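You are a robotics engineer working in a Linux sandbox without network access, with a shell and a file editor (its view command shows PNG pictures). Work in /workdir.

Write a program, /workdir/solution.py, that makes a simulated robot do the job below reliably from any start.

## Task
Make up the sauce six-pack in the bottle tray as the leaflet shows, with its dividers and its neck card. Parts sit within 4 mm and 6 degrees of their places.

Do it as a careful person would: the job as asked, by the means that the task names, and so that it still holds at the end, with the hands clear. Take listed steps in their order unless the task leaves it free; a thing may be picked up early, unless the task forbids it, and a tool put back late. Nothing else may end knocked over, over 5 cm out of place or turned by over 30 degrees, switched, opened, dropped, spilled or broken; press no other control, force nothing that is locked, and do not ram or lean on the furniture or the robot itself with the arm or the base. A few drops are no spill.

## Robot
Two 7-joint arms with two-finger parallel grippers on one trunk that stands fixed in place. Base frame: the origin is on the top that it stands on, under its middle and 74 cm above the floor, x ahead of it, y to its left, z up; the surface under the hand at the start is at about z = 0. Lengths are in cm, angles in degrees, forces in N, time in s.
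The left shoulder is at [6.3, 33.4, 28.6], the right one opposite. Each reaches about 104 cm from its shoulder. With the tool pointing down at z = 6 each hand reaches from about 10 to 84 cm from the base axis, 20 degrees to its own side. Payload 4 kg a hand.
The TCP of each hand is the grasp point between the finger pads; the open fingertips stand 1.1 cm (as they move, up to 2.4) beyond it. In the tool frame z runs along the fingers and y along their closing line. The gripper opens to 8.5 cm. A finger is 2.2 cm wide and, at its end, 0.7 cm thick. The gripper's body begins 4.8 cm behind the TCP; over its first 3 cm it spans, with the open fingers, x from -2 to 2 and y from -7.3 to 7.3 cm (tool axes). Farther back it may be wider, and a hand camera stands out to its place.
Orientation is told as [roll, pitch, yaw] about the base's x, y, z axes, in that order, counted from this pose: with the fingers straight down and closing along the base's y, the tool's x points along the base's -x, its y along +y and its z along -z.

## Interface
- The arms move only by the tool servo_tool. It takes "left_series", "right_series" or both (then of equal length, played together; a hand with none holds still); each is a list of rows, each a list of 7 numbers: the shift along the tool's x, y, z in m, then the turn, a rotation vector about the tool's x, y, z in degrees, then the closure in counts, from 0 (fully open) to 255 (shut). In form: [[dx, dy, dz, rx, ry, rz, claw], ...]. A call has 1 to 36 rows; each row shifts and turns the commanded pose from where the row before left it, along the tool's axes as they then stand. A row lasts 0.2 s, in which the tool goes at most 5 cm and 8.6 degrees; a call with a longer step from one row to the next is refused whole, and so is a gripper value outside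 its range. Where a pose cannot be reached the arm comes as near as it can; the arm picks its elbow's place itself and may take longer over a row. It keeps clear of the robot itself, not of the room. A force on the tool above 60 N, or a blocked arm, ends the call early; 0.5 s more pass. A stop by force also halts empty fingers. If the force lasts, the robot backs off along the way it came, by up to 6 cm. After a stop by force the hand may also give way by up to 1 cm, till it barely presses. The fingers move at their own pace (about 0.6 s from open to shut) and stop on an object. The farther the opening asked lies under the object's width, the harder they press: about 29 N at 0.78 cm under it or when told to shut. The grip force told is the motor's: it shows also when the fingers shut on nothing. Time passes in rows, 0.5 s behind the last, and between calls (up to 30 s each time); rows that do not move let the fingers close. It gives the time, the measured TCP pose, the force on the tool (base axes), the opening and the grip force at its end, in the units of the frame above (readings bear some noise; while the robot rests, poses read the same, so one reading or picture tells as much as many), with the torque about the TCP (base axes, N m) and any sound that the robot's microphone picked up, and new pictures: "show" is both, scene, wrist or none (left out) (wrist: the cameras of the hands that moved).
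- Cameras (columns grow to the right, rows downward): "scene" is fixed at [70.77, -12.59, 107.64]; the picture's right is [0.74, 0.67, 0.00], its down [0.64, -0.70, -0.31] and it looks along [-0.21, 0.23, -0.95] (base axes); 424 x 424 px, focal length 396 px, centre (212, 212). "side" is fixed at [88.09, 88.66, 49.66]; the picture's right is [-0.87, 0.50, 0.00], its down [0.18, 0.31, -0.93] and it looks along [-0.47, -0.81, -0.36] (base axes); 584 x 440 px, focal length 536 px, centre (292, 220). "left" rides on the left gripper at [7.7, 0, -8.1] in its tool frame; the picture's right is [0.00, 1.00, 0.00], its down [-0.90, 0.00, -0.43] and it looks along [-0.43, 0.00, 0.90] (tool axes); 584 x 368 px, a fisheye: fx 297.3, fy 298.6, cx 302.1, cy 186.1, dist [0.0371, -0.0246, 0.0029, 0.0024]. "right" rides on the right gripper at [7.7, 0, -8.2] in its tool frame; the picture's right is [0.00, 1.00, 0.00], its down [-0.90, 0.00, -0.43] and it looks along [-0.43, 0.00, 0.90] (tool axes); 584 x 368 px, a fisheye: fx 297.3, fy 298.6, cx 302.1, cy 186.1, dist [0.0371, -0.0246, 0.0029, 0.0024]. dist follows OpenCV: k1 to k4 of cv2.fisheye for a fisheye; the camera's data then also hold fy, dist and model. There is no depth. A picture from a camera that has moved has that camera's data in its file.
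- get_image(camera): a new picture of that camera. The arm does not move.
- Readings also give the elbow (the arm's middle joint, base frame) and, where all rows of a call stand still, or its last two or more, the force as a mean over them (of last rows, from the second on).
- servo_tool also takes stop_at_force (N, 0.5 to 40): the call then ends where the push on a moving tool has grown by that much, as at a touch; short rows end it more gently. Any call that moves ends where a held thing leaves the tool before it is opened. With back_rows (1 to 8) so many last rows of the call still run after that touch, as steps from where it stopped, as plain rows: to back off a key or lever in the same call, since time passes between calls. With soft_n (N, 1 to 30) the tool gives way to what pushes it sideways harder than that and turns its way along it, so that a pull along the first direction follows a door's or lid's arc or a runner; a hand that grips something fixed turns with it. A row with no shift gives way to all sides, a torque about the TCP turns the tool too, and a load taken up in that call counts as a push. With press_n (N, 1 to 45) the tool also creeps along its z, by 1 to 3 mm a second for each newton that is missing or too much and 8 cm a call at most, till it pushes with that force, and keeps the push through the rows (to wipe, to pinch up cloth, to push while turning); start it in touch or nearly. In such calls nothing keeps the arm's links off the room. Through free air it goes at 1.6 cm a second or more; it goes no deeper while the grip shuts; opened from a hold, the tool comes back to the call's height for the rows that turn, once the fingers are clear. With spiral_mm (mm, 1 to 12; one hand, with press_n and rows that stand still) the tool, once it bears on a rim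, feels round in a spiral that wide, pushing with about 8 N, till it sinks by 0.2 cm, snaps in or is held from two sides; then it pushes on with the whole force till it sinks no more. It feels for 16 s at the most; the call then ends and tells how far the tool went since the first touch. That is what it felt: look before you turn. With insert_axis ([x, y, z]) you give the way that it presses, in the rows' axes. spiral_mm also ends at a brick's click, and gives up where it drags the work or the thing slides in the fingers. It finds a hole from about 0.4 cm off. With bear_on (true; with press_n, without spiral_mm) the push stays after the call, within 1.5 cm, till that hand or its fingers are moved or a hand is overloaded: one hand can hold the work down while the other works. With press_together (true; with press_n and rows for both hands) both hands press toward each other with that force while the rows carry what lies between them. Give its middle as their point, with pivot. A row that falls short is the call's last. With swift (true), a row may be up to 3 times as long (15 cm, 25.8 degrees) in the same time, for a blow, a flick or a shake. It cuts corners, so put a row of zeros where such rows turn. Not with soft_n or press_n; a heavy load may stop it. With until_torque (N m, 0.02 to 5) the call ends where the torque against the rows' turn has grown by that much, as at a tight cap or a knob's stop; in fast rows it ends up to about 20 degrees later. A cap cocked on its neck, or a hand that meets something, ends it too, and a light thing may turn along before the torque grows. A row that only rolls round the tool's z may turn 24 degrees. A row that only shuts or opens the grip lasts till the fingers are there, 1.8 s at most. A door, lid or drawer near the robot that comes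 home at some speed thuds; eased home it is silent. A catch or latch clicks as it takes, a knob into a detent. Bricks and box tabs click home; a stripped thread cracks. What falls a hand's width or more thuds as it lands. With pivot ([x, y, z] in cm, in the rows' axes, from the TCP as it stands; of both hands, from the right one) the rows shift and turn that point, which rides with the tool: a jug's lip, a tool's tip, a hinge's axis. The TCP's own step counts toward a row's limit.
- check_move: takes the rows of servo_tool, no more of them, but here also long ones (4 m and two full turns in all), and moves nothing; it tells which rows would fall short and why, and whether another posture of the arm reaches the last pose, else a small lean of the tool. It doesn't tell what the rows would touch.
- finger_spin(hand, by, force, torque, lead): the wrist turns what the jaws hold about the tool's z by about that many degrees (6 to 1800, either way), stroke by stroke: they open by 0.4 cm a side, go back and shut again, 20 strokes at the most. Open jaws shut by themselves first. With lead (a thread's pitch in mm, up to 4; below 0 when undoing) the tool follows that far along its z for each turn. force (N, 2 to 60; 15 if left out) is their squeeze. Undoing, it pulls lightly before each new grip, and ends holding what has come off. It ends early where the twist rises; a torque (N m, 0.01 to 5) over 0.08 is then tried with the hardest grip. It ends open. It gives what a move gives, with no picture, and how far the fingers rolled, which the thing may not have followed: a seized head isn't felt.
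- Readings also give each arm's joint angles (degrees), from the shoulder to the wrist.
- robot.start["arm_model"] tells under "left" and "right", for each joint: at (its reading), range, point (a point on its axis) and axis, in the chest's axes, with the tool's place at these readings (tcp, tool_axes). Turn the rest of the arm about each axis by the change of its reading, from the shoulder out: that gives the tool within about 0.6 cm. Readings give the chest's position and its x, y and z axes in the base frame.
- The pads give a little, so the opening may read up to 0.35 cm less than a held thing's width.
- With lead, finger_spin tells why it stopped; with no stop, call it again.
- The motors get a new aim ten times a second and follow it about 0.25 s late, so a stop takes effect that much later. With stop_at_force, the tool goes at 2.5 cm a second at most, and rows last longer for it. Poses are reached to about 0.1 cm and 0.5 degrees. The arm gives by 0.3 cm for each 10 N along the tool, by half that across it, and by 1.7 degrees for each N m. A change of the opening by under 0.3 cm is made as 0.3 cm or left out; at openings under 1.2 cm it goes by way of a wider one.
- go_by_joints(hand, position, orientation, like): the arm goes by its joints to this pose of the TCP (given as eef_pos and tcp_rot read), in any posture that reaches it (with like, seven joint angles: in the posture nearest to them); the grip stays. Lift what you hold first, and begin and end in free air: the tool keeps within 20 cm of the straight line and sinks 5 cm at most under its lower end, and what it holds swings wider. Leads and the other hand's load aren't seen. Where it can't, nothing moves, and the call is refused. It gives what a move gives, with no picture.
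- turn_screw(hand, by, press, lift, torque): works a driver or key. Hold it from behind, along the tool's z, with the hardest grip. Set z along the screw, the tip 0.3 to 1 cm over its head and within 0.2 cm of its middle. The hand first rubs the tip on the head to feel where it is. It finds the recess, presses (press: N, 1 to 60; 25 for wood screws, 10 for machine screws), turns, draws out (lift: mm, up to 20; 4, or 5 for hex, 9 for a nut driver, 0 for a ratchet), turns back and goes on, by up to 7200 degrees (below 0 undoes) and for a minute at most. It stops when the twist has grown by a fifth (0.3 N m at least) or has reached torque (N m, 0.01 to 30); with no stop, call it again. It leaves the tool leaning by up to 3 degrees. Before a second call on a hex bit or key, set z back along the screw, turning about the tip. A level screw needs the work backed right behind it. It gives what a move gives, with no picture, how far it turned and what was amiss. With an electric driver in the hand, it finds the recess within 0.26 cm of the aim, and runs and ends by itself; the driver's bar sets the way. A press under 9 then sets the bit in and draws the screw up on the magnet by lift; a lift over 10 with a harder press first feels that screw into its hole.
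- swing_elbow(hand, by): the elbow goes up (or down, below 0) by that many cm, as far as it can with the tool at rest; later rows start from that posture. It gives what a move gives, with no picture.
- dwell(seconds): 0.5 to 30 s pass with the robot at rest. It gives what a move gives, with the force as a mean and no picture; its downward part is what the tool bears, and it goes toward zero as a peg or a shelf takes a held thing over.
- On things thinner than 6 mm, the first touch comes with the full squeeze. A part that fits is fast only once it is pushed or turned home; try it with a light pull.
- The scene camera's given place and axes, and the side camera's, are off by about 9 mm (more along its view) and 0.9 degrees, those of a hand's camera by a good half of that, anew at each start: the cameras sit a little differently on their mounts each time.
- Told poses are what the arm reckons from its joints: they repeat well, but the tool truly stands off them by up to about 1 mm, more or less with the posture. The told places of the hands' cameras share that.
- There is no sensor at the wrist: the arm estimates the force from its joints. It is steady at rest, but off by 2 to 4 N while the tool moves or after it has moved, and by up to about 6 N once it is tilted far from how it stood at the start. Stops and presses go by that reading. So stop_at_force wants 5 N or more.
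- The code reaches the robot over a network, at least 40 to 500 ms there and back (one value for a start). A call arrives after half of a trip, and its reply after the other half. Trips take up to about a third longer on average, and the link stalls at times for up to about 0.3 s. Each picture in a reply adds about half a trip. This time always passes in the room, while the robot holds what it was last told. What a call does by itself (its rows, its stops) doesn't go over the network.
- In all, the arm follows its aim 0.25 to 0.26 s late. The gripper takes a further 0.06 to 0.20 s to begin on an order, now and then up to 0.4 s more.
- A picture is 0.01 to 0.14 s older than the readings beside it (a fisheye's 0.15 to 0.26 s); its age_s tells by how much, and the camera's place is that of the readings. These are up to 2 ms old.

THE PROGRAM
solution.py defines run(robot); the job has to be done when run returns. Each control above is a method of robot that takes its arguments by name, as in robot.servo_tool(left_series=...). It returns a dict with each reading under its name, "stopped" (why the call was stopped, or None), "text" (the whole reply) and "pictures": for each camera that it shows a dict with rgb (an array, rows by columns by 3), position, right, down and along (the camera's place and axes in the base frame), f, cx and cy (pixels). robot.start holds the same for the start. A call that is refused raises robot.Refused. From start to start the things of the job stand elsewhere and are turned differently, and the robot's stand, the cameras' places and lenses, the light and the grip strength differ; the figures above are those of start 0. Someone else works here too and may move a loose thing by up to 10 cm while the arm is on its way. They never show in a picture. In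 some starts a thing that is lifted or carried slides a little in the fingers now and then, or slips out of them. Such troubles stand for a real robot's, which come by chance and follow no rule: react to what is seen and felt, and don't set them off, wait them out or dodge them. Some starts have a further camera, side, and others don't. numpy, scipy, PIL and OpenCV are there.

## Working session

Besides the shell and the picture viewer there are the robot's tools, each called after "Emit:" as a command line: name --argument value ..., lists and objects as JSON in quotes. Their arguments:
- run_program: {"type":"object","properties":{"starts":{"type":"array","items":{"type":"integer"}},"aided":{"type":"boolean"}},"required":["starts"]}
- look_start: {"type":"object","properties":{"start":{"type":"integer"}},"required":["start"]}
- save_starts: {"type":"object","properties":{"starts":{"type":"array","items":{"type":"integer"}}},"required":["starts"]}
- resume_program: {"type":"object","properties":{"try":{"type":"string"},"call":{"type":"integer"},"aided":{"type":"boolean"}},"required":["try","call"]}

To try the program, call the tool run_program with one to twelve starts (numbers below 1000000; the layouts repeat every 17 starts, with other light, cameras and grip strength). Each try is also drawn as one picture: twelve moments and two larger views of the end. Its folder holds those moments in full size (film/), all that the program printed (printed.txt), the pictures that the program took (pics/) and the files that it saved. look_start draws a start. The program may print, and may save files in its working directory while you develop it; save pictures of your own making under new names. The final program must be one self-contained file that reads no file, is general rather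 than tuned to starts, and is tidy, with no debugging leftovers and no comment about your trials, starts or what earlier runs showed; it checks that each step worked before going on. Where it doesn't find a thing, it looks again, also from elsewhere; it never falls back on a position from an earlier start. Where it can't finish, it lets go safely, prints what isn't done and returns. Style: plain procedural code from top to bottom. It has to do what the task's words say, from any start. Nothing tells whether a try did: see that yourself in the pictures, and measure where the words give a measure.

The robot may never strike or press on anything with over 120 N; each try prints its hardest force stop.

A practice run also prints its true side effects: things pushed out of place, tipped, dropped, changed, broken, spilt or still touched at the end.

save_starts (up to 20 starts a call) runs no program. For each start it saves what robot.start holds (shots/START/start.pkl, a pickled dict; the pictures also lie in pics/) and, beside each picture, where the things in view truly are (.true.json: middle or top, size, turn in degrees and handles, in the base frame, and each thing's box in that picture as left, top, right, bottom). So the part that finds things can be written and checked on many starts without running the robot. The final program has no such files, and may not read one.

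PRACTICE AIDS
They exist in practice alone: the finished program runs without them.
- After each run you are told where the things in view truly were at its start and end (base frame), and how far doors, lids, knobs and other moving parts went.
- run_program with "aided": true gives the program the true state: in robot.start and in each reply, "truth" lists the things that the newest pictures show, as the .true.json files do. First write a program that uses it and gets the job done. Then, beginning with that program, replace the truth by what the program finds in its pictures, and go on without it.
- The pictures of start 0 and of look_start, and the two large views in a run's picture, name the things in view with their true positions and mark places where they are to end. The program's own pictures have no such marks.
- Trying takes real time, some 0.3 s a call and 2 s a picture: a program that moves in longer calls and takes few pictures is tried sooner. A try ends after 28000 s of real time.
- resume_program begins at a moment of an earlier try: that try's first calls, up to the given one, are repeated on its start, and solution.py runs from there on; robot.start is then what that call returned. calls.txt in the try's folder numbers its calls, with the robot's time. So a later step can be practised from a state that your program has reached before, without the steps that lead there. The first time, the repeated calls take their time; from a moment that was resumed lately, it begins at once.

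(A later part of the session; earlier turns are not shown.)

```bash
cd /workdir && ls -la . src dev && wc -l src/* && cat src/10_base.py src/15_shapes.py
```

```text
.:
total 72
drwxr-xr-x  9 agent agent  4096 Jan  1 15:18 .
drwxr-xr-x 22 root  root   4096 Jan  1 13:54 ..
drwxr-xr-x  2 agent agent  4096 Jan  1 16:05 dev
drwxr-xr-x  2 agent agent  4096 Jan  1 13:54 pics
drwxr-xr-x 18 agent agent  4096 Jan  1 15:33 runs
drwxr-xr-x 19 agent agent  4096 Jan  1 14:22 shots
-rw-r--r--  1 agent agent 31765 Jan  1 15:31 solution.py
drwxr-xr-x  2 agent agent  4096 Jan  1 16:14 src
drwxr-xr-x  3 agent agent  4096 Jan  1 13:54 start0
drwxr-xr-x  2 agent agent  4096 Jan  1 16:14 tmp

dev:
total 60
drwxr-xr-x 2 agent agent 4096 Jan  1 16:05 .
drwxr-xr-x 9 agent agent 4096 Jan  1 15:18 ..
-rw-r--r-- 1 agent agent 6241 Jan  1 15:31 aided.py
-rw-r--r-- 1 agent agent 1787 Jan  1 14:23 base.py
-rw-r--r-- 1 agent agent 1568 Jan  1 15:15 cam.py
-rw-r--r-- 1 agent agent  661 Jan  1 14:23 e1.py
-rw-r--r-- 1 agent agent  613 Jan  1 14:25 e2.py
-rw-r--r-- 1 agent agent 1373 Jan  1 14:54 e3.py
-rw-r--r-- 1 agent agent 1419 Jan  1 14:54 e4.py
-rw-r--r-- 1 agent agent 1540 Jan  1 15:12 e5.py
-rw-r--r-- 1 agent agent 1131 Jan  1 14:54 kin.py
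-rw-r--r-- 1 agent agent 1689 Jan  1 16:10 lib.py
-rw-r--r-- 1 agent agent  701 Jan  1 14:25 mont.py
-rw-r--r-- 1 agent agent  730 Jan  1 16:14 truthjob.py

src:
total 84
drwxr-xr-x 2 agent agent  4096 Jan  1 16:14 .
drwxr-xr-x 9 agent agent  4096 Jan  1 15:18 ..
-rw-r--r-- 1 agent agent  2992 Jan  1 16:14 10_base.py
-rw-r--r-- 1 agent agent  1620 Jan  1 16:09 15_shapes.py
-rw-r--r-- 1 agent agent 16272 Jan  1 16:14 20_arm.py
-rw-r--r-- 1 agent agent 15648 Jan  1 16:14 30_vision.py
-rw-r--r-- 1 agent agent 11391 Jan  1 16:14 40_plan.py
-rw-r--r-- 1 agent agent  8545 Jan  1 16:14 45_find.py
-rw-r--r-- 1 agent agent  8487 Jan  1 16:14 50_job.py
  110 src/10_base.py
   35 src/15_shapes.py
  368 src/20_arm.py
  310 src/30_vision.py
  239 src/40_plan.py
  173 src/45_find.py
  200 src/50_job.py
 1435 total
"""Make up the sauce six-pack: dividers, bottles and neck card, in the leaflet's order.

Lengths are in cm. A pose is a 4 x 4 matrix in the base frame. The frame of a part has its
origin in the middle of its foot, x along its length and z up.
"""
import functools
import itertools
import time

import cv2
import numpy as np
from numpy.lib.stride_tricks import sliding_window_view
from scipy.spatial import ConvexHull
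from scipy.spatial.transform import Rotation

# ---------------------------------------------------------------- the parts

PITCH = 5.3
TRAY = (8.1, 5.45, 5.2)
TRAY_FRAME = (10.1, 7.45, 0.6)
TRAY_FLOOR = 0.3
RACK = (4.0, 5.6, 1.85)
RACK_GROOVES = (-4, 0, 4)
RACK_FLOOR = 0.6
DIVIDER_HEIGHT = 5.8
DIVIDER_HALF = {"long": 8.6, "short": 5.95}
BOTTLE_HEIGHT = 12.9
BOTTLE_RADIUS = 2.3
BOTTLE_SHOULDER = 7.4
CAP_RADIUS = 1.3
NECK_CARD = (7.8, 5.15, 6.4)
NECK_CARD_SEAT = 9.3
COLOURS = ("green", "red", "yellow")
NAMES = {"tray": "tray", "rack": "divider rack", "leaflet": "leaflet", "long": "long divider", "short": "short divider",
         "card": "neck card", **{colour: colour + " bottle" for colour in COLOURS}}

# The leaflet's steps: the part, and its place in the tray (x, y, z, yaw).
STEPS = [
    ("long", (0, 0, TRAY_FLOOR, 0)),
    ("short", (-PITCH / 2, 0, TRAY_FLOOR, 90)),
    ("short", (PITCH / 2, 0, TRAY_FLOOR, 90)),
    ("green", (0, PITCH / 2, TRAY_FLOOR, 0)),
    ("green", (0, -PITCH / 2, TRAY_FLOOR, 0)),
    ("red", (PITCH, PITCH / 2, TRAY_FLOOR, 0)),
    ("red", (-PITCH, -PITCH / 2, TRAY_FLOOR, 0)),
    ("yellow", (-PITCH, PITCH / 2, TRAY_FLOOR, 0)),
    ("yellow", (PITCH, -PITCH / 2, TRAY_FLOOR, 0)),
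    ("card", (0, 0, NECK_CARD_SEAT, 0)),
]

HANDS = ("left", "right")
OPEN = 8.5
PICTURE_AGE = 0.3


class Trouble(Exception):
    """A step that did not work."""


# ---------------------------------------------------------------- poses

def frame(x=0.0, y=0.0, z=0.0, yaw=0.0, pitch=0.0, roll=0.0):
    T = np.eye(4)
    T[:3, :3] = Rotation.from_euler("xyz", [roll, pitch, yaw], degrees=True).as_matrix()
    T[:3, 3] = x, y, z
    return T


DOWN = frame(pitch=180)
inv = np.linalg.inv


def nudge(v):
    """The pose of a shift v[:3] and a rotation vector v[3:] in degrees."""
    T = np.eye(4)
    T[:3, :3] = cv2.Rodrigues(np.radians(np.asarray(v[3:6], float)))[0]
    T[:3, 3] = v[:3]
    return T


def twist(T):
    """The inverse of nudge."""
    return np.r_[T[:3, 3], Rotation.from_matrix(T[:3, :3]).as_rotvec(degrees=True)]


def carry(T, points):
    return np.asarray(points, float) @ T[:3, :3].T + T[:3, 3]


def raised(T, height):
    T = np.array(T)
    T[..., 2, 3] += height
    return T


def yaw_of(T):
    return np.degrees(np.arctan2(T[1, 0], T[0, 0]))


def lean_of(T):
    return np.degrees(np.arccos(np.clip(T[..., 2, 2], -1, 1)))


def norm(v):
    return np.sqrt(np.sum(np.square(v), axis=-1))


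def upright(T, z):
    """The same pose, standing straight at a height."""
    return frame(T[0, 3], T[1, 3], z, yaw_of(T))


# ---------------------------------------------------------------- shapes

def slab(*sections):
    """The corners of a convex piece, from its level sections (half length, half width, height)."""
    return np.array([(a * x, b * y, z) for x, y, z in sections for a in (-1, 1) for b in (-1, 1)], float)


def lathe(*sections):
    """Points on a convex round piece, from its sections (radius, height)."""
    return np.array([(r * np.cos(a), r * np.sin(a), z) for r, z in sections for a in np.radians(range(0, 360, 15))])


def block(x, y, z):
    return slab((x, y, 0), (x, y, z))


def divider_shape(half):
    body = half - 0.9
    return [slab((body - 0.4, 0.15, 0), (body, 0.15, 0.8), (body, 0.15, 3.2)),
            slab((half, 0.15, 3.1), (half, 0.15, DIVIDER_HEIGHT))]


# Each kind of thing as a camera sees it: a union of convex pieces, less its holes.
BOTTLE = [lathe((2.15, 0), (2.23, 0.4), (2.23, 7.7), (1.85, 8.4), (1.06, 9.7)), lathe((1.06, 9), (1.06, 11.5)),
          lathe((1.25, 11.25), (1.25, BOTTLE_HEIGHT))]
LEAFLET_BOARD = frame(0, -9.63, 0, roll=-29.7)
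SHAPES = {"tray": [block(*TRAY_FRAME), block(*TRAY)],
          "rack": [block(*RACK)],
          "leaflet": [carry(LEAFLET_BOARD, block(21.2, 0.15, 30.6)), block(21.2, 9.63, 0.2)],
          "card": [block(*NECK_CARD[:2], 0.3), slab((5, 0.15, 0.3), (4.5, 0.15, 5.6), (3.7, 0.15, NECK_CARD[2]))],
          **{kind: divider_shape(half) for kind, half in DIVIDER_HALF.items()},
          **{colour: BOTTLE for colour in COLOURS}}
HOLES = {"card": [lathe((1.55, 0.15)) + (x, y, 0) for x in (-PITCH, 0, PITCH) for y in (-PITCH / 2, PITCH / 2)]}
```

```bash
cd /workdir && cat src/20_arm.py src/30_vision.py
```

```text
# ---------------------------------------------------------------- kinematics

def arm_model(start, hand):
    """Joint axes and tool pose of an arm that stands straight up."""
    told = start["arm_model"][hand]
    chest = np.eye(4)
    chest[:3, :3] = np.array(start["chest axes"]).T
    chest[:3, 3] = start["chest position"]
    tool = np.eye(4)
    tool[:3, :3] = Rotation.from_matrix(np.array(told["tool_axes"]).T).as_matrix()
    tool[:3, 3] = told["tcp"]
    axes = np.array(told["axis"]) @ chest[:3, :3].T
    arm = {"point": carry(chest, told["point"]), "axis": axes / norm(axes)[:, None], "tool": chest @ tool}
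    tools, points, axes = forward(arm, -np.radians(told["at"])[None])
    return {"point": points[0], "axis": axes[0], "tool": tools[0], "range": np.radians(told["range"])}


def turns(axis, angles):
    K = np.cross(np.eye(3), axis)
    return np.eye(3) + np.sin(angles)[:, None, None] * K + (1 - np.cos(angles))[:, None, None] * (K @ K)


def forward(arm, q):
    """Tool poses, joint points and joint axes for rows of joint angles."""
    T = np.tile(np.eye(4), (len(q), 1, 1))
    step = T.copy()
    points, axes = [], []
    for point, axis, angles in zip(arm["point"], arm["axis"], q.T):
        points.append(T[:, :3, :3] @ point + T[:, :3, 3])
        axes.append(T[:, :3, :3] @ axis)
        step[:, :3, :3] = turns(axis, angles)
        step[:, :3, 3] = point - step[:, :3, :3] @ point
        T = T @ step
    return T @ arm["tool"], np.stack(points, 1), np.stack(axes, 1)


def track(arm, q, goals, rounds=4):
    """The least change of the joints that brings the tool to the goals, and whether it does."""
    for _ in range(rounds + 1):
        T, points, axes = forward(arm, q)
        turn = 0.5 * np.cross(T[:, :3, :3], goals[:, :3, :3], axis=1).sum(2)
        miss = np.c_[(goals[:, :3, 3] - T[:, :3, 3]) / 30, turn]
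        J = np.concatenate([np.cross(axes, T[:, None, :3, 3] - points) / 30, axes], 2)
        change = J @ np.linalg.solve(J.transpose(0, 2, 1) @ J + 1e-4 * np.eye(6), miss[..., None])
        q = q + np.clip(change[..., 0], -0.4, 0.4)
    return q, norm(miss) < 2e-3


def postures(arm, goals, swivels=(0, -30, 30, -60, 60)):
    """Elbow-up postures for tool poses: the joint angles and the index of each one's goal."""
    index, swivel, flip = (np.array(v) for v in zip(*itertools.product(range(len(goals)), swivels, (1, -1))))
    goals = np.asarray(goals)[index]
    height = arm["point"][:, 2]
    upper, fore, hand = height[3] - height[1], height[5] - height[3], arm["tool"][2, 3] - height[5]
    wrist = goals[:, :3, 3] - hand * goals[:, :3, 2] - [*arm["point"][0, :2], height[1]]
    a = np.zeros((len(index), 7))
    a[:, 2] = np.radians(swivel)
    a[:, 3] = np.arccos(np.clip((norm(wrist) ** 2 - upper ** 2 - fore ** 2) / (2 * upper * fore), -1, 0.99))
    out, up = fore * np.sin(a[:, 3]), upper + fore * np.cos(a[:, 3])
    ahead, aside = out * np.cos(a[:, 2]), out * np.sin(a[:, 2])
    a[:, 1] = np.arccos(np.clip(wrist[:, 2] / np.hypot(ahead, up), -1, 1)) - np.arctan2(ahead, up)
    a[:, 0] = np.arctan2(wrist[:, 1], wrist[:, 0]) - np.arctan2(aside, ahead * np.cos(a[:, 1]) + up * np.sin(a[:, 1]))
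    signs = np.sign(arm["axis"].sum(1))
    M = (forward(arm, a * signs)[0][:, :3, :3] @ arm["tool"][:3, :3].T).transpose(0, 2, 1)
    M = M @ goals[:, :3, :3] @ arm["tool"][:3, :3].T
    a[:, 4] = np.arctan2(flip * M[:, 1, 2], flip * M[:, 0, 2])
    a[:, 5] = flip * np.arccos(np.clip(M[:, 2, 2], -1, 1))
    a[:, 6] = np.arctan2(flip * M[:, 2, 1], -flip * M[:, 2, 0])
    q, reached = track(arm, a * signs, goals)
    q = (q + np.pi) % (2 * np.pi) - np.pi
    good = reached & (joint_room(arm, q).min(1) > np.radians(2)) & (np.abs(q[:, 4]) < np.radians(125))
    return q[good], index[good]


def joint_room(arm, q):
    return np.minimum(q - arm["range"][:, 0], arm["range"][:, 1] - q)


# ---------------------------------------------------------------- clearance

def finger_reach(opening):
    """How far the fingertips stand beyond the TCP."""
    return 2.3 - 1.2 * (opening / OPEN) ** 2.5


def hand_balls(opening):
    """Balls (x, y, z, radius) that fill the hand, in the tool frame."""
    tip, half = finger_reach(opening), opening / 2
    balls = [(0, 0, -11.5, 4.1), (0, 0, -16, 4.1), (0, 0, -21, 4.2), (0, 0, -26, 4.5), (0, 0, -31, 5.4),
             (5.3, 0, -11, 2.0), (-4.2, 0, -10, 2.4)]
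    for s in (-1, 1):
        balls += [(0, 2 * s, -7.2, 2.6), (7.9, s, -9.8, 2.2), (6, 2.6 * s, -15.2, 2.7),
                  (0, s * (half + 1.7), tip - 5.1, 1.65), (0, s * (4.8 + 0.1 * opening), -6.2 - 0.2 * opening, 1.7),
                  (0, s * (3.3 + 0.3 * opening), -4.5 - 0.15 * opening, 1.6)]
        for x in (-0.55, 0.55):
            balls += [(x, s * (half + 0.35), tip - 0.5, 0.55), (x, s * (half + 0.65), tip - 1.5, 0.65),
                      (x, s * (half + 0.65), tip - 2.9, 0.7)]
    return np.array(balls)


def link_balls(points):
    """Balls along the upper arm and the forearm, for rows of joint points."""
    balls = [np.c_[points[:, a] + share * (points[:, b] - points[:, a]), np.full(len(points), radius)]
             for a, b, share, radius in [(1, 3, 0, 6.8), (1, 3, 0.2, 6.8), (1, 3, 0.4, 5.5), (1, 3, 0.6, 5.0),
                                         (1, 3, 0.8, 6.3), (1, 3, 1, 6.8), (3, 5, 0.25, 6.0), (3, 5, 0.5, 4.5),
                                         (3, 5, 0.75, 4.5)]]
    return np.stack(balls, 1)


def solid(T, x, y, z, radius=0.0):
    """A box over the ranges x, y and z of the frame T, grown sideways by a radius."""
    low, high = np.array([x, y, z], float).T
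    return inv(T @ frame(*(low + high) / 2))[:3], (high - low) / 2, radius


def fixed_solids(arms):
    """The camera mast and the two arm bases."""
    solids = [solid(frame(), (0, 0), (0, 0), (0, 9), 5.6), solid(frame(), (-9, 4), (0, 0), (8, 12.5), 4.0),
              solid(frame(-0.5, 0, 11, pitch=-12.5), (0, 0), (0, 0), (0, 63), 3.5),
              solid(frame(-13, 0, 80), (-3, 3), (-7, 7), (-9, 9), 5.0)]
    for arm in arms.values():
        solids.append(solid(frame(*arm["point"][0, :2]), (-2, 0), (0, 0), (0, 26), 5.2))
    return solids


def distance_to(solids, points, table=True):
    """The distance from each point to the nearest solid, or to the table."""
    nearest = points[..., 2] + (0 if table else np.inf)
    for into, half, radius in solids:
        d = np.abs(points @ into[:, :3].T + into[:, 3]) - half
        side = np.hypot(np.maximum(d[..., 0], 0), np.maximum(d[..., 1], 0)) - radius
        side += np.minimum(np.maximum(d[..., 0], d[..., 1]), 0)
        gap = np.hypot(np.maximum(side, 0), np.maximum(d[..., 2], 0)) + np.minimum(np.maximum(side, d[..., 2]), 0)
        nearest = np.minimum(nearest, gap)
    return nearest


def ball_gap(a, b):
    return (norm(a[:, :, None, :3] - b[:, None, :, :3]) - a[:, :, None, 3] - b[:, None, :, 3]).min((1, 2))


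def placed_balls(tools, balls):
    centres = balls[:, :3] @ tools[:, :3, :3].transpose(0, 2, 1) + tools[:, None, :3, 3]
    return np.concatenate([centres, np.broadcast_to(balls[:, 3:], (len(tools), len(balls), 1))], 2)


def arm_balls(arm, q):
    """A few wide balls round a whole arm."""
    tool, points, _ = forward(arm, q[None])
    hand = np.array([(0, 0, -z, r) for z, r in ((3, 8), (12, 10), (22, 5), (31, 5.5))], float)
    base = [(*arm["point"][0, :2], z, 5.5) for z in (4, 11, 18)]
    return np.r_[base, link_balls(points)[0], placed_balls(tool, hand)[0]]


def surroundings(job, hand, opening, solids, load=None, rested=False):
    """What a move of one arm has to keep apart: its hand and load, the solids and the other arm."""
    other = other_hand(hand)
    q = rest_posture(job, other) if rested else joints(job, other)
    balls = hand_balls(opening)
    if load is not None:
        balls = np.r_[balls, np.c_[load, np.full(len(load), 0.2)]]
    return {"arm": job["arms"][hand], "balls": balls, "solids": solids + job["fixed"],
            "other": arm_balls(job["arms"][other], q)[None, 3:]}


def clearance(room, q):
    """The least gap between the arm and anything else, for rows of joint angles."""
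    tools, points, _ = forward(room["arm"], q)
    hand, links = placed_balls(tools, room["balls"]), link_balls(points)
    moving = np.concatenate([hand, links[:, 2:]], 1)
    gap = (distance_to(room["solids"], moving[..., :3]) - moving[..., 3]).min(1)
    return np.minimum.reduce([gap, ball_gap(hand, links[:, :4]) - 0.5,
                              ball_gap(np.concatenate([hand, links], 1), room["other"]) - 1.0])


def other_hand(hand):
    return HANDS[1 - HANDS.index(hand)]


# ---------------------------------------------------------------- planning

def strain(arm, q):
    """How awkward postures are: near joint limits, with a straight wrist or with the elbow swung out."""
    near_limit = np.maximum(1 - joint_room(arm, q) / np.radians([25, 15, 25, 10, 25, 10, 20]), 0)
    straight = np.maximum(1 - np.abs(q[:, [5, 3]]) / np.radians([20, 35]), 0)
    return 3 * (near_limit ** 2).sum(1) + 2 * (straight ** 2).sum(1) + 0.7 * q[:, 2] ** 2 + 0.15 * q[:, 4] ** 2


def strokes(room, goals, height, least=0.1):
    """Postures from which the tool can go straight down by height to one of the goals.

    Returns the joint angles at the top of each stroke, the index of its goal and its cost.
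    """
    arm, goals = room["arm"], np.asarray(goals)
    balls = placed_balls(goals, room["balls"])
    free = np.flatnonzero((distance_to(room["solids"], balls[..., :3]) - balls[..., 3]).min(1) > least)
    if not len(free):
        return np.zeros((0, 7)), free, np.zeros(0)
    q, index = postures(arm, goals[free])
    index = free[index]
    cost = np.zeros(len(q))
    steps = int(np.ceil(height / 3))
    for step in range(steps + 1):
        if not len(q):
            break
        before = q
        q, good = track(arm, q, raised(goals[index], height * step / max(steps, 1)), 2)
        gap = clearance(room, q)
        swing = np.abs(q - before).max(1)
        good &= (gap > least) & (joint_room(arm, q).min(1) > np.radians(2)) & (swing < np.radians(20))
        cost = np.maximum(cost, strain(arm, q) + 8 * swing ** 2 + 2 * np.maximum(1 - gap / 2.5, 0) ** 2)
        q, index, cost = q[good], index[good], cost[good]
    return q, index, cost


def travel(a, b):
    """A measure of the time between postures."""
    return np.abs(a - b).max(-1) + 0.2 * norm((a - b)[..., :6])


def between(a, b, step=2.0):
    change = np.degrees(np.abs(b - a)) * [1, 1, 1, 1, 0.6, 0.6, 0.25]
    return np.linspace(a, b, int(change.max() / step) + 2)


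def route(room, start, goal, keep=None):
    """Postures to go through, in straight lines of the joints, without touching anything.

    keep is a direction in the tool frame that has to stay roughly upright on the way.
    """
    arm = room["arm"]
    ends = np.array([start, goal])
    end_gaps = clearance(room, ends)
    end_tools = forward(arm, ends)[0]

    def passable(a, b):
        q = between(a, b)
        tools = forward(arm, q)[0]
        if keep is not None and (tools[:, 2, :3] @ keep).min() < np.cos(np.radians(30)):
            return False
        away = norm(tools[:, None, :3, 3] - end_tools[:, :3, 3])
        needed = np.minimum((end_gaps - 0.3 + 0.1 * away).min(1), 1.5)
        return bool(np.all(clearance(room, q) > needed))

    if passable(start, goal):
        return [goal]
    random = np.random.default_rng(0)
    for spread in (0.3, 0.6, 1.0, 1.5):
        count = 150
        share = random.choice([0, 0, 0.25, 0.5, 0.75, 1, 1], (count, 1))
        q = start + share * (goal - start)
        tools = forward(arm, q)[0]
        tools[:, :3, 3] += spread * np.c_[random.normal(0, 8, (count, 2)), random.uniform(0, 20, count)]
        q = track(arm, q, tools, 6)[0]
        q = np.clip(q, arm["range"][:, 0] + 0.1, arm["range"][:, 1] - 0.1)
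        q = q[clearance(room, q) > 1.5]
        q = q[np.argsort(travel(start, q) + travel(q, goal) + forward(arm, q)[0][:, 2, 3] / 40)][:60]
        firsts, lasts = [], []
        for via in q:
            first, last = passable(start, via), passable(via, goal)
            if first and last:
                return [via, goal]
            firsts += [via] * first
            lasts += [via] * last
        pairs = sorted(itertools.product(firsts, lasts),
                       key=lambda p: travel(start, p[0]) + travel(*p) + travel(p[1], goal))
        for first, last in pairs[:60]:
            if passable(first, last):
                return [first, last, goal]
    return None


# ---------------------------------------------------------------- moving

def joints(job, hand):
    return np.radians(job["reading"][hand + "_joint angles"])


def tool_pose(job, hand):
    roll, pitch, yaw = job["reading"][hand + "_tcp_rot"]
    return frame(*job["reading"][hand + "_eef_pos"], yaw, pitch, roll) @ DOWN


def opening_of(job, hand):
    return job["reading"][hand + "_opening"]


def rows_to(job, hand, goal, step):
    """Rows of servo_tool from the commanded pose straight to the goal."""
    T = job["aim"][hand]
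    shift = goal[:3, 3] - T[:3, 3]
    turn = twist(inv(T) @ goal)[3:]
    count = int(max(norm(shift) / step, norm(turn) / (2 * step))) + 1
    rows = []
    for _ in range(count):
        move = np.r_[T[:3, :3].T @ shift, turn] / count
        rows.append([*(move[:3] / 100).tolist(), *move[3:].tolist(), job["claw"][hand]])
        T = T @ nudge(move)
    return rows


def slide_to(job, hand, goal, step=3.0, **options):
    """Move the tool in a straight line. Returns why it stopped early, or None."""
    rows = rows_to(job, hand, goal, step)
    for first in range(0, len(rows), 36):
        job["reading"] = job["robot"].servo_tool(**{hand + "_series": rows[first:first + 36]}, show="none", **options)
        stopped = job["reading"]["stopped"]
        if stopped:
            break
    now = tool_pose(job, hand)
    miss = twist(inv(goal) @ now)
    if not stopped and (norm(miss[:3]) > 0.6 or norm(miss[3:]) > 2.5):
        stopped = "fell short"
    job["aim"][hand] = now if stopped else goal
    return stopped


def set_grip(job, hand, opening):
    job["claw"][hand] = int(round(255 * (1 - opening / OPEN)))
    job["reading"] = job["robot"].servo_tool(**{hand + "_series": [[0] * 6 + [job["claw"][hand]]]}, show="none")
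    return opening_of(job, hand)


def pieces(arm, a, b):
    """Cut a line of the joints so that the tool stays close to a straight line on each piece."""
    places = forward(arm, np.linspace(a, b, 15))[0][:, :3, 3]
    bow = norm(places - np.linspace(places[0], places[-1], 15)).max()
    if bow < 14 and places[:, 2].min() > min(places[0, 2], places[-1, 2]) - 3:
        return [b]
    return pieces(arm, a, (a + b) / 2) + pieces(arm, (a + b) / 2, b)


def swing_to(job, hand, q, goal=None):
    """One move by the joints. Returns why it did not arrive, or None."""
    if goal is None:
        goal = forward(job["arms"][hand], q[None])[0][0]
    angles = Rotation.from_matrix((goal @ DOWN)[:3, :3]).as_euler("xyz", degrees=True)
< truncated lines 340-383 >
...175) & (hue < 260) & (saturation > 0.3) & (value > 0.1)
    return np.select(
        [table, (value < 0.08) | ((value < 0.26) & (saturation < 0.5)), saturation < 0.35,
         (hue < 17) | (hue > 260), hue > 68, (hue > 33) & (saturation > 0.76 - 0.012 * (hue - 35)), saturation > 0.46],
        [TABLE, DARK, PALE, RED, GREEN, YELLOW, BROWN], PALE).astype(np.uint8)


def make_view(picture, mount, robot=()):
    """A picture with its colour labels. mount is the correction of its camera's told pose."""
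    told = np.eye(4)
    told[:3, :3] = Rotation.from_matrix(np.array([picture[k] for k in ("right", "down", "along")]).T).as_matrix()
    told[:3, 3] = picture["position"]
    rgb = np.asarray(picture["rgb"], np.float32) / 255
    return {"told": told, "mount": mount, "robot": robot, "rgb": rgb, "labels": colour_labels(rgb),
            "focal": np.array([picture["f"], picture.get("fy", picture["f"])]),
            "centre": np.array([picture["cx"], picture["cy"]]),
            "fisheye": picture["dist"] if picture.get("model") == "fisheye" else None}


def camera_pose(view):
    return view["told"] @ nudge(view["mount"])


def pixels(view, local):
    """Where points in the camera's frame show in its picture."""
    flat, depth = local[..., :2], local[..., 2:]
    if view["fisheye"] is None:
        return view["centre"] + view["focal"] * flat / np.maximum(depth, 1e-3)
    out = norm(flat)[..., None] + 1e-9
    angle = np.minimum(np.arctan2(out, depth), 1.5)
    angle = angle * np.polyval([*view["fisheye"][::-1], 1], angle ** 2)
    return view["centre"] + view["focal"] * flat * angle / out


def project(view, points):
    return pixels(view, carry(inv(camera_pose(view)), points))


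def labels_at(labels, spots):
    height, width = labels.shape
    u, v = np.moveaxis(np.rint(np.clip(spots, -1, 1e4)).astype(int), -1, 0)
    inside = (u >= 0) & (u < width) & (v >= 0) & (v < height)
    return np.where(inside, labels[v * inside, u * inside], DARK)


# ---------------------------------------------------------------- outlines

def outline(view, kind, T):
    """Points along a thing's silhouette and a step outward from each, both in the thing's frame."""
    eye = carry(inv(T), camera_pose(view)[:3, 3])
    pieces, holes = SHAPES[kind], HOLES.get(kind, [])
    sight = np.concatenate(pieces) - eye
    sight = (sight / norm(sight)[:, None]).mean(0)
    axes = np.linalg.svd(sight[None])[2][1:]

    def flatten(points):
        return (points - eye) @ axes.T / np.maximum((points - eye) @ sight, 1e-3)[:, None]

    hulls = [p[cv2.convexHull(1e3 * flatten(p).astype(np.float32), returnPoints=False)[:, 0]] for p in pieces + holes]
    sides = [np.roll(flatten(hull), -1, 0) - flatten(hull) for hull in hulls]
    normals = [side[:, ::-1] * (1, -1) / (norm(side)[:, None] + 1e-12) for side in sides]
    spacing = 1.5 if kind in DIVIDER_HALF else 3.0
    points, outward = [], []
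    for i, hull in enumerate(hulls):
        along = np.roll(hull, -1, 0) - hull
        ends = np.r_[0, np.cumsum(norm(np.cross(along, hull - eye)) / norm(hull - eye) ** 2 * view["focal"][0])]
        marks = np.arange(spacing / 2, ends[-1], spacing)
        edge = np.searchsorted(ends, marks) - 1
        p = hull[edge] + along[edge] * ((marks - ends[edge]) / np.diff(ends)[edge])[:, None]
        across = np.cross(along[edge], p - eye)
        across *= (np.sign(np.sum(across * (normals[i][edge] @ axes), 1)) / (norm(across) + 1e-12))[:, None]
        free = np.ones(len(p), bool)
        for k in range(i >= len(pieces), len(pieces)):
            if k != i:
                free &= ((flatten(p)[:, None] - flatten(hulls[k])) * normals[k]).sum(2).max(1) > 0.004
        points.append(p[free])
        outward.append(across[free] * (1 if i < len(pieces) else -1))
    return np.concatenate(points), np.concatenate(outward)


EDGE_BLOOM = 0.2


def find_edges(view, kind, spots, normals, reach):
    """How far along its normal each spot is from the nearest edge of such a thing, in pixels.

    It is infinite where bare table shows that the edge is missing, and NaN where the picture doesn't tell.
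    """
    steps = np.arange(-reach - 4, reach + 3)
    labels = labels_at(view["labels"], spots[:, None] + normals[:, None] * steps[:, None])
    table, own = labels == TABLE, np.isin(labels, OWN_COLOURS[kind])
    beyond = np.isin(labels, BACKGROUNDS.get(kind, (TABLE,)))
    if kind in COLOURS:
        own |= (labels == PALE) & np.roll(table, -3, 1)
    if kind in DIVIDER_HALF:
        own |= labels == BROWN
    own, beyond = (sliding_window_view(a, 7, 1) for a in (own, beyond))
    edge = (own[..., :4].sum(2) > (kind == "card") * 3) & np.all(beyond[..., 3:] == (False, False, True, True), 2)
    offsets = steps[4:-2][np.argmin(np.where(edge, np.abs(steps[4:-2]), 1e3), 1)] + 0.0
    for _ in range(2):
        grid = spots[:, None] + normals[:, None] * (offsets[:, None] + np.linspace(-2, 2, 9))[..., None]
        profile = cv2.remap(view["rgb"], grid.astype(np.float32), None, cv2.INTER_LINEAR)
        inner, outer = profile[:, 0], profile[:, -1]
        other = outer - inner * (np.sum(outer * inner, 1) / (np.sum(inner * inner, 1) + 1e-6))[:, None]
        share = np.sum(profile * other[:, None], 2) / (np.sum(other * other, 1) + 1e-6)[:, None]
        offsets = offsets + 2.25 - 0.5 * np.clip(share, 0, 1).sum(1)
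    return np.where(edge.any(1), offsets - EDGE_BLOOM, np.where(table[:, reach + 2], np.inf, np.nan))


def sightings(view, thing, reach):
    """Compare a thing's silhouette with a picture.

    Returns the misses in pixels, and how they change with a nudge of the thing and of the camera.
    """
    points, outward = outline(view, thing["kind"], thing["pose"])
    into = inv(camera_pose(view)) @ thing["pose"]
    local, outward_local = carry(into, points), outward @ into[:3, :3].T
    spots = pixels(view, local)
    seen = (local[:, 2] > 1) & np.all((spots > 3) & (spots < np.array(view["labels"].shape[::-1]) - 4), 1)
    if thing["kind"] in COLOURS:
        seen &= points[:, 2] > BOTTLE_SHOULDER  # The glass below mirrors what is around it.
    if not seen.any():
        return np.zeros(0), np.zeros((0, 6)), np.zeros((0, 6)), points[seen]
    points, local, spots, outward_local = points[seen], local[seen], spots[seen], outward_local[seen]
    tangent = pixels(view, local + 1e-3 * np.cross(outward_local, local) / norm(local)[:, None]) - spots
    normals = tangent[:, ::-1] * (1, -1) / (norm(tangent)[:, None] + 1e-12)
    gain = np.sum((pixels(view, local + 1e-3 * outward_local) - spots) * normals, 1) / 1e-3
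    misses = find_edges(view, thing["kind"], spots, normals * np.sign(gain)[:, None], reach)
    pull = outward_local * np.abs(gain)[:, None]
    own_pull = pull @ into[:3, :3]
    return (misses, np.c_[own_pull, np.radians(np.cross(points, own_pull))],
            -np.c_[pull, np.radians(np.cross(local, pull))], points)


def share_of(view, T, points, colours):
    """The share of the points of a frame that show one of the colours, among those that show any."""
    labels = labels_at(view["labels"], project(view, carry(T, points)))
    return np.isin(labels, colours).sum() / (np.sum(labels != DARK) + 0.1 * len(labels))


def doubt(*spreads, about=np.eye(4)):
    """The ways in which a pose may be off: shifts and turns of the frame about, as nudges of the thing."""
    return np.array([twist(about @ nudge(1e-3 * row) @ inv(about)) * 1e3 for row in np.diag(spreads)]).T


MOUNT_DOUBT = np.array([0.5, 0.5, 1.0, 0.6, 0.6, 0.6])
POSTURE_DOUBT = doubt(0.04, 0.04, 0.04, 0.05, 0.05, 0.05)
ON_TABLE = doubt(2, 2, 0, 0, 0, 10)


def fit(views, things, doubts, reaches=(8, 4, 2), mounts=()):
    """Nudge things, and the given camera mounts, until the silhouettes lie on the pictures' edges."""
    state = np.concatenate([np.zeros(6 * len(things)), *[m / MOUNT_DOUBT for m in mounts], np.zeros(6 * len(views))])
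    blocks = np.arange(len(state)).reshape(-1, 6)
    poses = [thing["pose"] for thing in things]
    for reach in reaches:
        rows, misses = [], []
        for (v, view), (t, thing) in itertools.product(enumerate(views), enumerate(things)):
            miss, by_thing, by_camera, _ = sightings(view, thing, reach)
            row = np.zeros((len(miss), len(state)))
            row[:, blocks[t]], row[:, blocks[v - len(views)]] = by_thing @ doubts[t], by_camera @ POSTURE_DOUBT
            for m, mount in enumerate(mounts):
                if mount is view["mount"]:
                    row[:, blocks[len(things) + m]] = by_camera * MOUNT_DOUBT
            rows.append(row[np.isfinite(miss)])
            misses.append(miss[np.isfinite(miss)])
        rows, misses = np.concatenate(rows), np.concatenate(misses)
        state[6 * (len(things) + len(mounts)):] = 0
        left = misses
        for scale in np.array([2, 1, 0.6, 0.4, 0.4]) * reach:
            weighted = rows.T / (1 + (left / scale) ** 2) ** 2 / (0.5 + 0.2 * reach) ** 2
            step = np.linalg.solve(weighted @ rows + np.eye(len(state)), weighted @ misses - state)
            left = misses - rows @ step
        state += step
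        for t, thing in enumerate(things):
            thing["pose"] = poses[t] @ nudge(doubts[t] @ state[blocks[t]])
        for m, mount in enumerate(mounts):
            mount[:] = state[blocks[len(things) + m]] * MOUNT_DOUBT


def agreement(views, thing):
    """How many points of a thing's outline lie on edges, and their share of those that can be judged."""
    misses = np.concatenate([sightings(view, thing, 8)[0] for view in views])
    count = np.sum(np.abs(misses) < 1.8)
    return count, count / (np.sum(~np.isnan(misses)) + 3)


# ---------------------------------------------------------------- searching

CELL = 0.7
ROOM = ((-25, -75, 0), (100, 90, 28))


@functools.lru_cache(None)
def probes(kind):
    """Points in a thing, and points in the air beside its edges."""
    corners = np.concatenate(SHAPES[kind])
    points = np.random.default_rng(0).uniform(corners.min(0) - 3, corners.max(0) + 3, (30000, 3))
    faces = [np.unique(ConvexHull(piece).equations.round(4), axis=0) for piece in SHAPES[kind]]
    outside = np.array([np.sort(points @ f[:, :3].T + f[:, 3], 1)[:, -2:] for f in faces])
    gap = outside[..., 1].min(0)
    body = gap < 0
    halo = (gap > 1.4) & np.any((outside[..., 1] < 2.4) & (outside[..., 0] > -0.4), 0)
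    centres = np.array([hole.mean(0) for hole in HOLES.get(kind, [])]).reshape(-1, 3)
    for centre in centres:
        body &= norm(points - centre) > 1.8
    return points[body][:80], np.r_[points[halo][:80], np.repeat(centres, 8, 0)]


def telling_labels(view, table_edge):
    """The labels without those that tell nothing: the robot, the floor and the table close to things."""
    labels = view["labels"].copy()
    table = (labels == TABLE).astype(np.uint8)
    labels[table > cv2.erode(table, np.ones((4, 4), np.uint8))] = DARK
    if table_edge is not None:
        telling = cv2.fillPoly(np.zeros_like(labels), [project(view, table_edge).astype(np.int32)], 1)
        for *centre, radius in view["robot"]:
            ring = centre + 1.1 * radius * np.array(list(itertools.product((-1, 0, 1), repeat=3))) / 1.4
            if carry(inv(camera_pose(view)), ring)[:, 2].min() > 0:
                cv2.fillConvexPoly(telling, cv2.convexHull(project(view, ring).astype(np.int32)), 0)
        labels[(labels == PALE) & (telling == 0)] = DARK
    return labels


def tally(views, low, high, table_edge=None):
    """For the cells of a box: how many of the pictures show each colour there."""
    axes = [np.arange(a, b, CELL) for a, b in zip(low, high)]
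    cells = np.stack(np.meshgrid(*axes, indexing="ij"), -1)
    counts = np.zeros((7, *cells.shape[:3]), np.uint8)
    for view in views:
        labels = labels_at(telling_labels(view, table_edge), project(view, cells))
        for label in range(TABLE, 7):
            counts[label] += labels == label
    return {"cells": cells, "counts": counts}


def search(space, kind, rests, allowed, count=1):
    """The poses in which a thing best explains the colours seen, with their scores from 0 to 1.

    rests are the attitudes to try. The middle of the thing is tried in the allowed cells at the
    height that an attitude gives it, or at any height where allowed has a third axis.
    """
    cells, counts = space["cells"], space["counts"].astype(np.float32)
    seen = counts.sum(0) + 0.5
    filled = (counts[list(OWN_COLOURS[kind])].sum(0) - 2 * counts[TABLE]) / seen
    empty = np.minimum(2.5 * counts[TABLE] / seen, 1)
    body, halo = probes(kind)
    middle = body[np.argmin(norm(body - body.mean(0)))]
    likely = (filled > 0.1) & allowed.reshape(*filled.shape[:2], -1)

    def mean_over(values, spots, steps):
        at = np.clip(spots[:, None] + np.rint(steps / CELL).astype(int), 0, np.array(values.shape) - 1)
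        return values[at[..., 0], at[..., 1], at[..., 2]].mean(1)

    found = []
    for rest in rests:
        pivot = carry(rest, middle)
        spots = np.argwhere(likely) if allowed.ndim == 3 else np.argwhere(likely[..., [int(pivot[2] / CELL + 0.5)]])
        if allowed.ndim == 2:
            spots[:, 2] = int(pivot[2] / CELL + 0.5)
        scores = mean_over(filled, spots, carry(rest, body[:12]) - pivot)
        spots = spots[np.argsort(-scores)[:1500]]
        air = carry(rest, halo)
        air = air[air[:, 2] > -0.5] if allowed.ndim == 2 else air
        scores = mean_over(filled, spots, carry(rest, body) - pivot) * mean_over(empty, spots, air - pivot)
        for i in np.argsort(-scores)[:200 * (count - 1) + 1]:
            shift = (cells[tuple(spots[i])] - pivot) * (1, 1, allowed.ndim == 3)
            found.append((scores[i], shift, rest))
    best = []
    for score, shift, rest in sorted(found, key=lambda entry: -entry[0]):
        pose = frame(*shift) @ rest
        if all(norm(carry(pose, middle) - carry(other, middle)) > 4 for _, other in best):
            best.append((float(score), pose))
        if len(best) == count:
            break
    return best


def table_edge_in(views):
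    """Points round the edge of the table."""
    space = tally(views, (*ROOM[0][:2], 0), (*ROOM[1][:2], CELL))
    counts = space["counts"][..., 0]
    bare = (counts[TABLE] > 0.4 * counts.sum(0)).astype(np.uint8)
    bare = cv2.morphologyEx(bare, cv2.MORPH_OPEN, np.ones((9, 9), np.uint8))
    if not bare.any():
        raise Trouble("the table is not to be seen")
    corners = cv2.convexHull(space["cells"][bare > 0][:, 0, :2].astype(np.float32))[:, 0]
    edge = np.concatenate([np.linspace(a, b, int(norm(b - a) / 3) + 1, endpoint=False)
                           for a, b in zip(corners, np.roll(corners, -1, 0))])
    return np.c_[edge, np.zeros(len(edge))]


def inside_edge(table_edge, points):
    """How far points are inside the table's edge."""
    faces = ConvexHull(table_edge[:, :2]).equations
    return -(points[..., :2] @ faces[:, :2].T + faces[:, 2]).max(-1)
```

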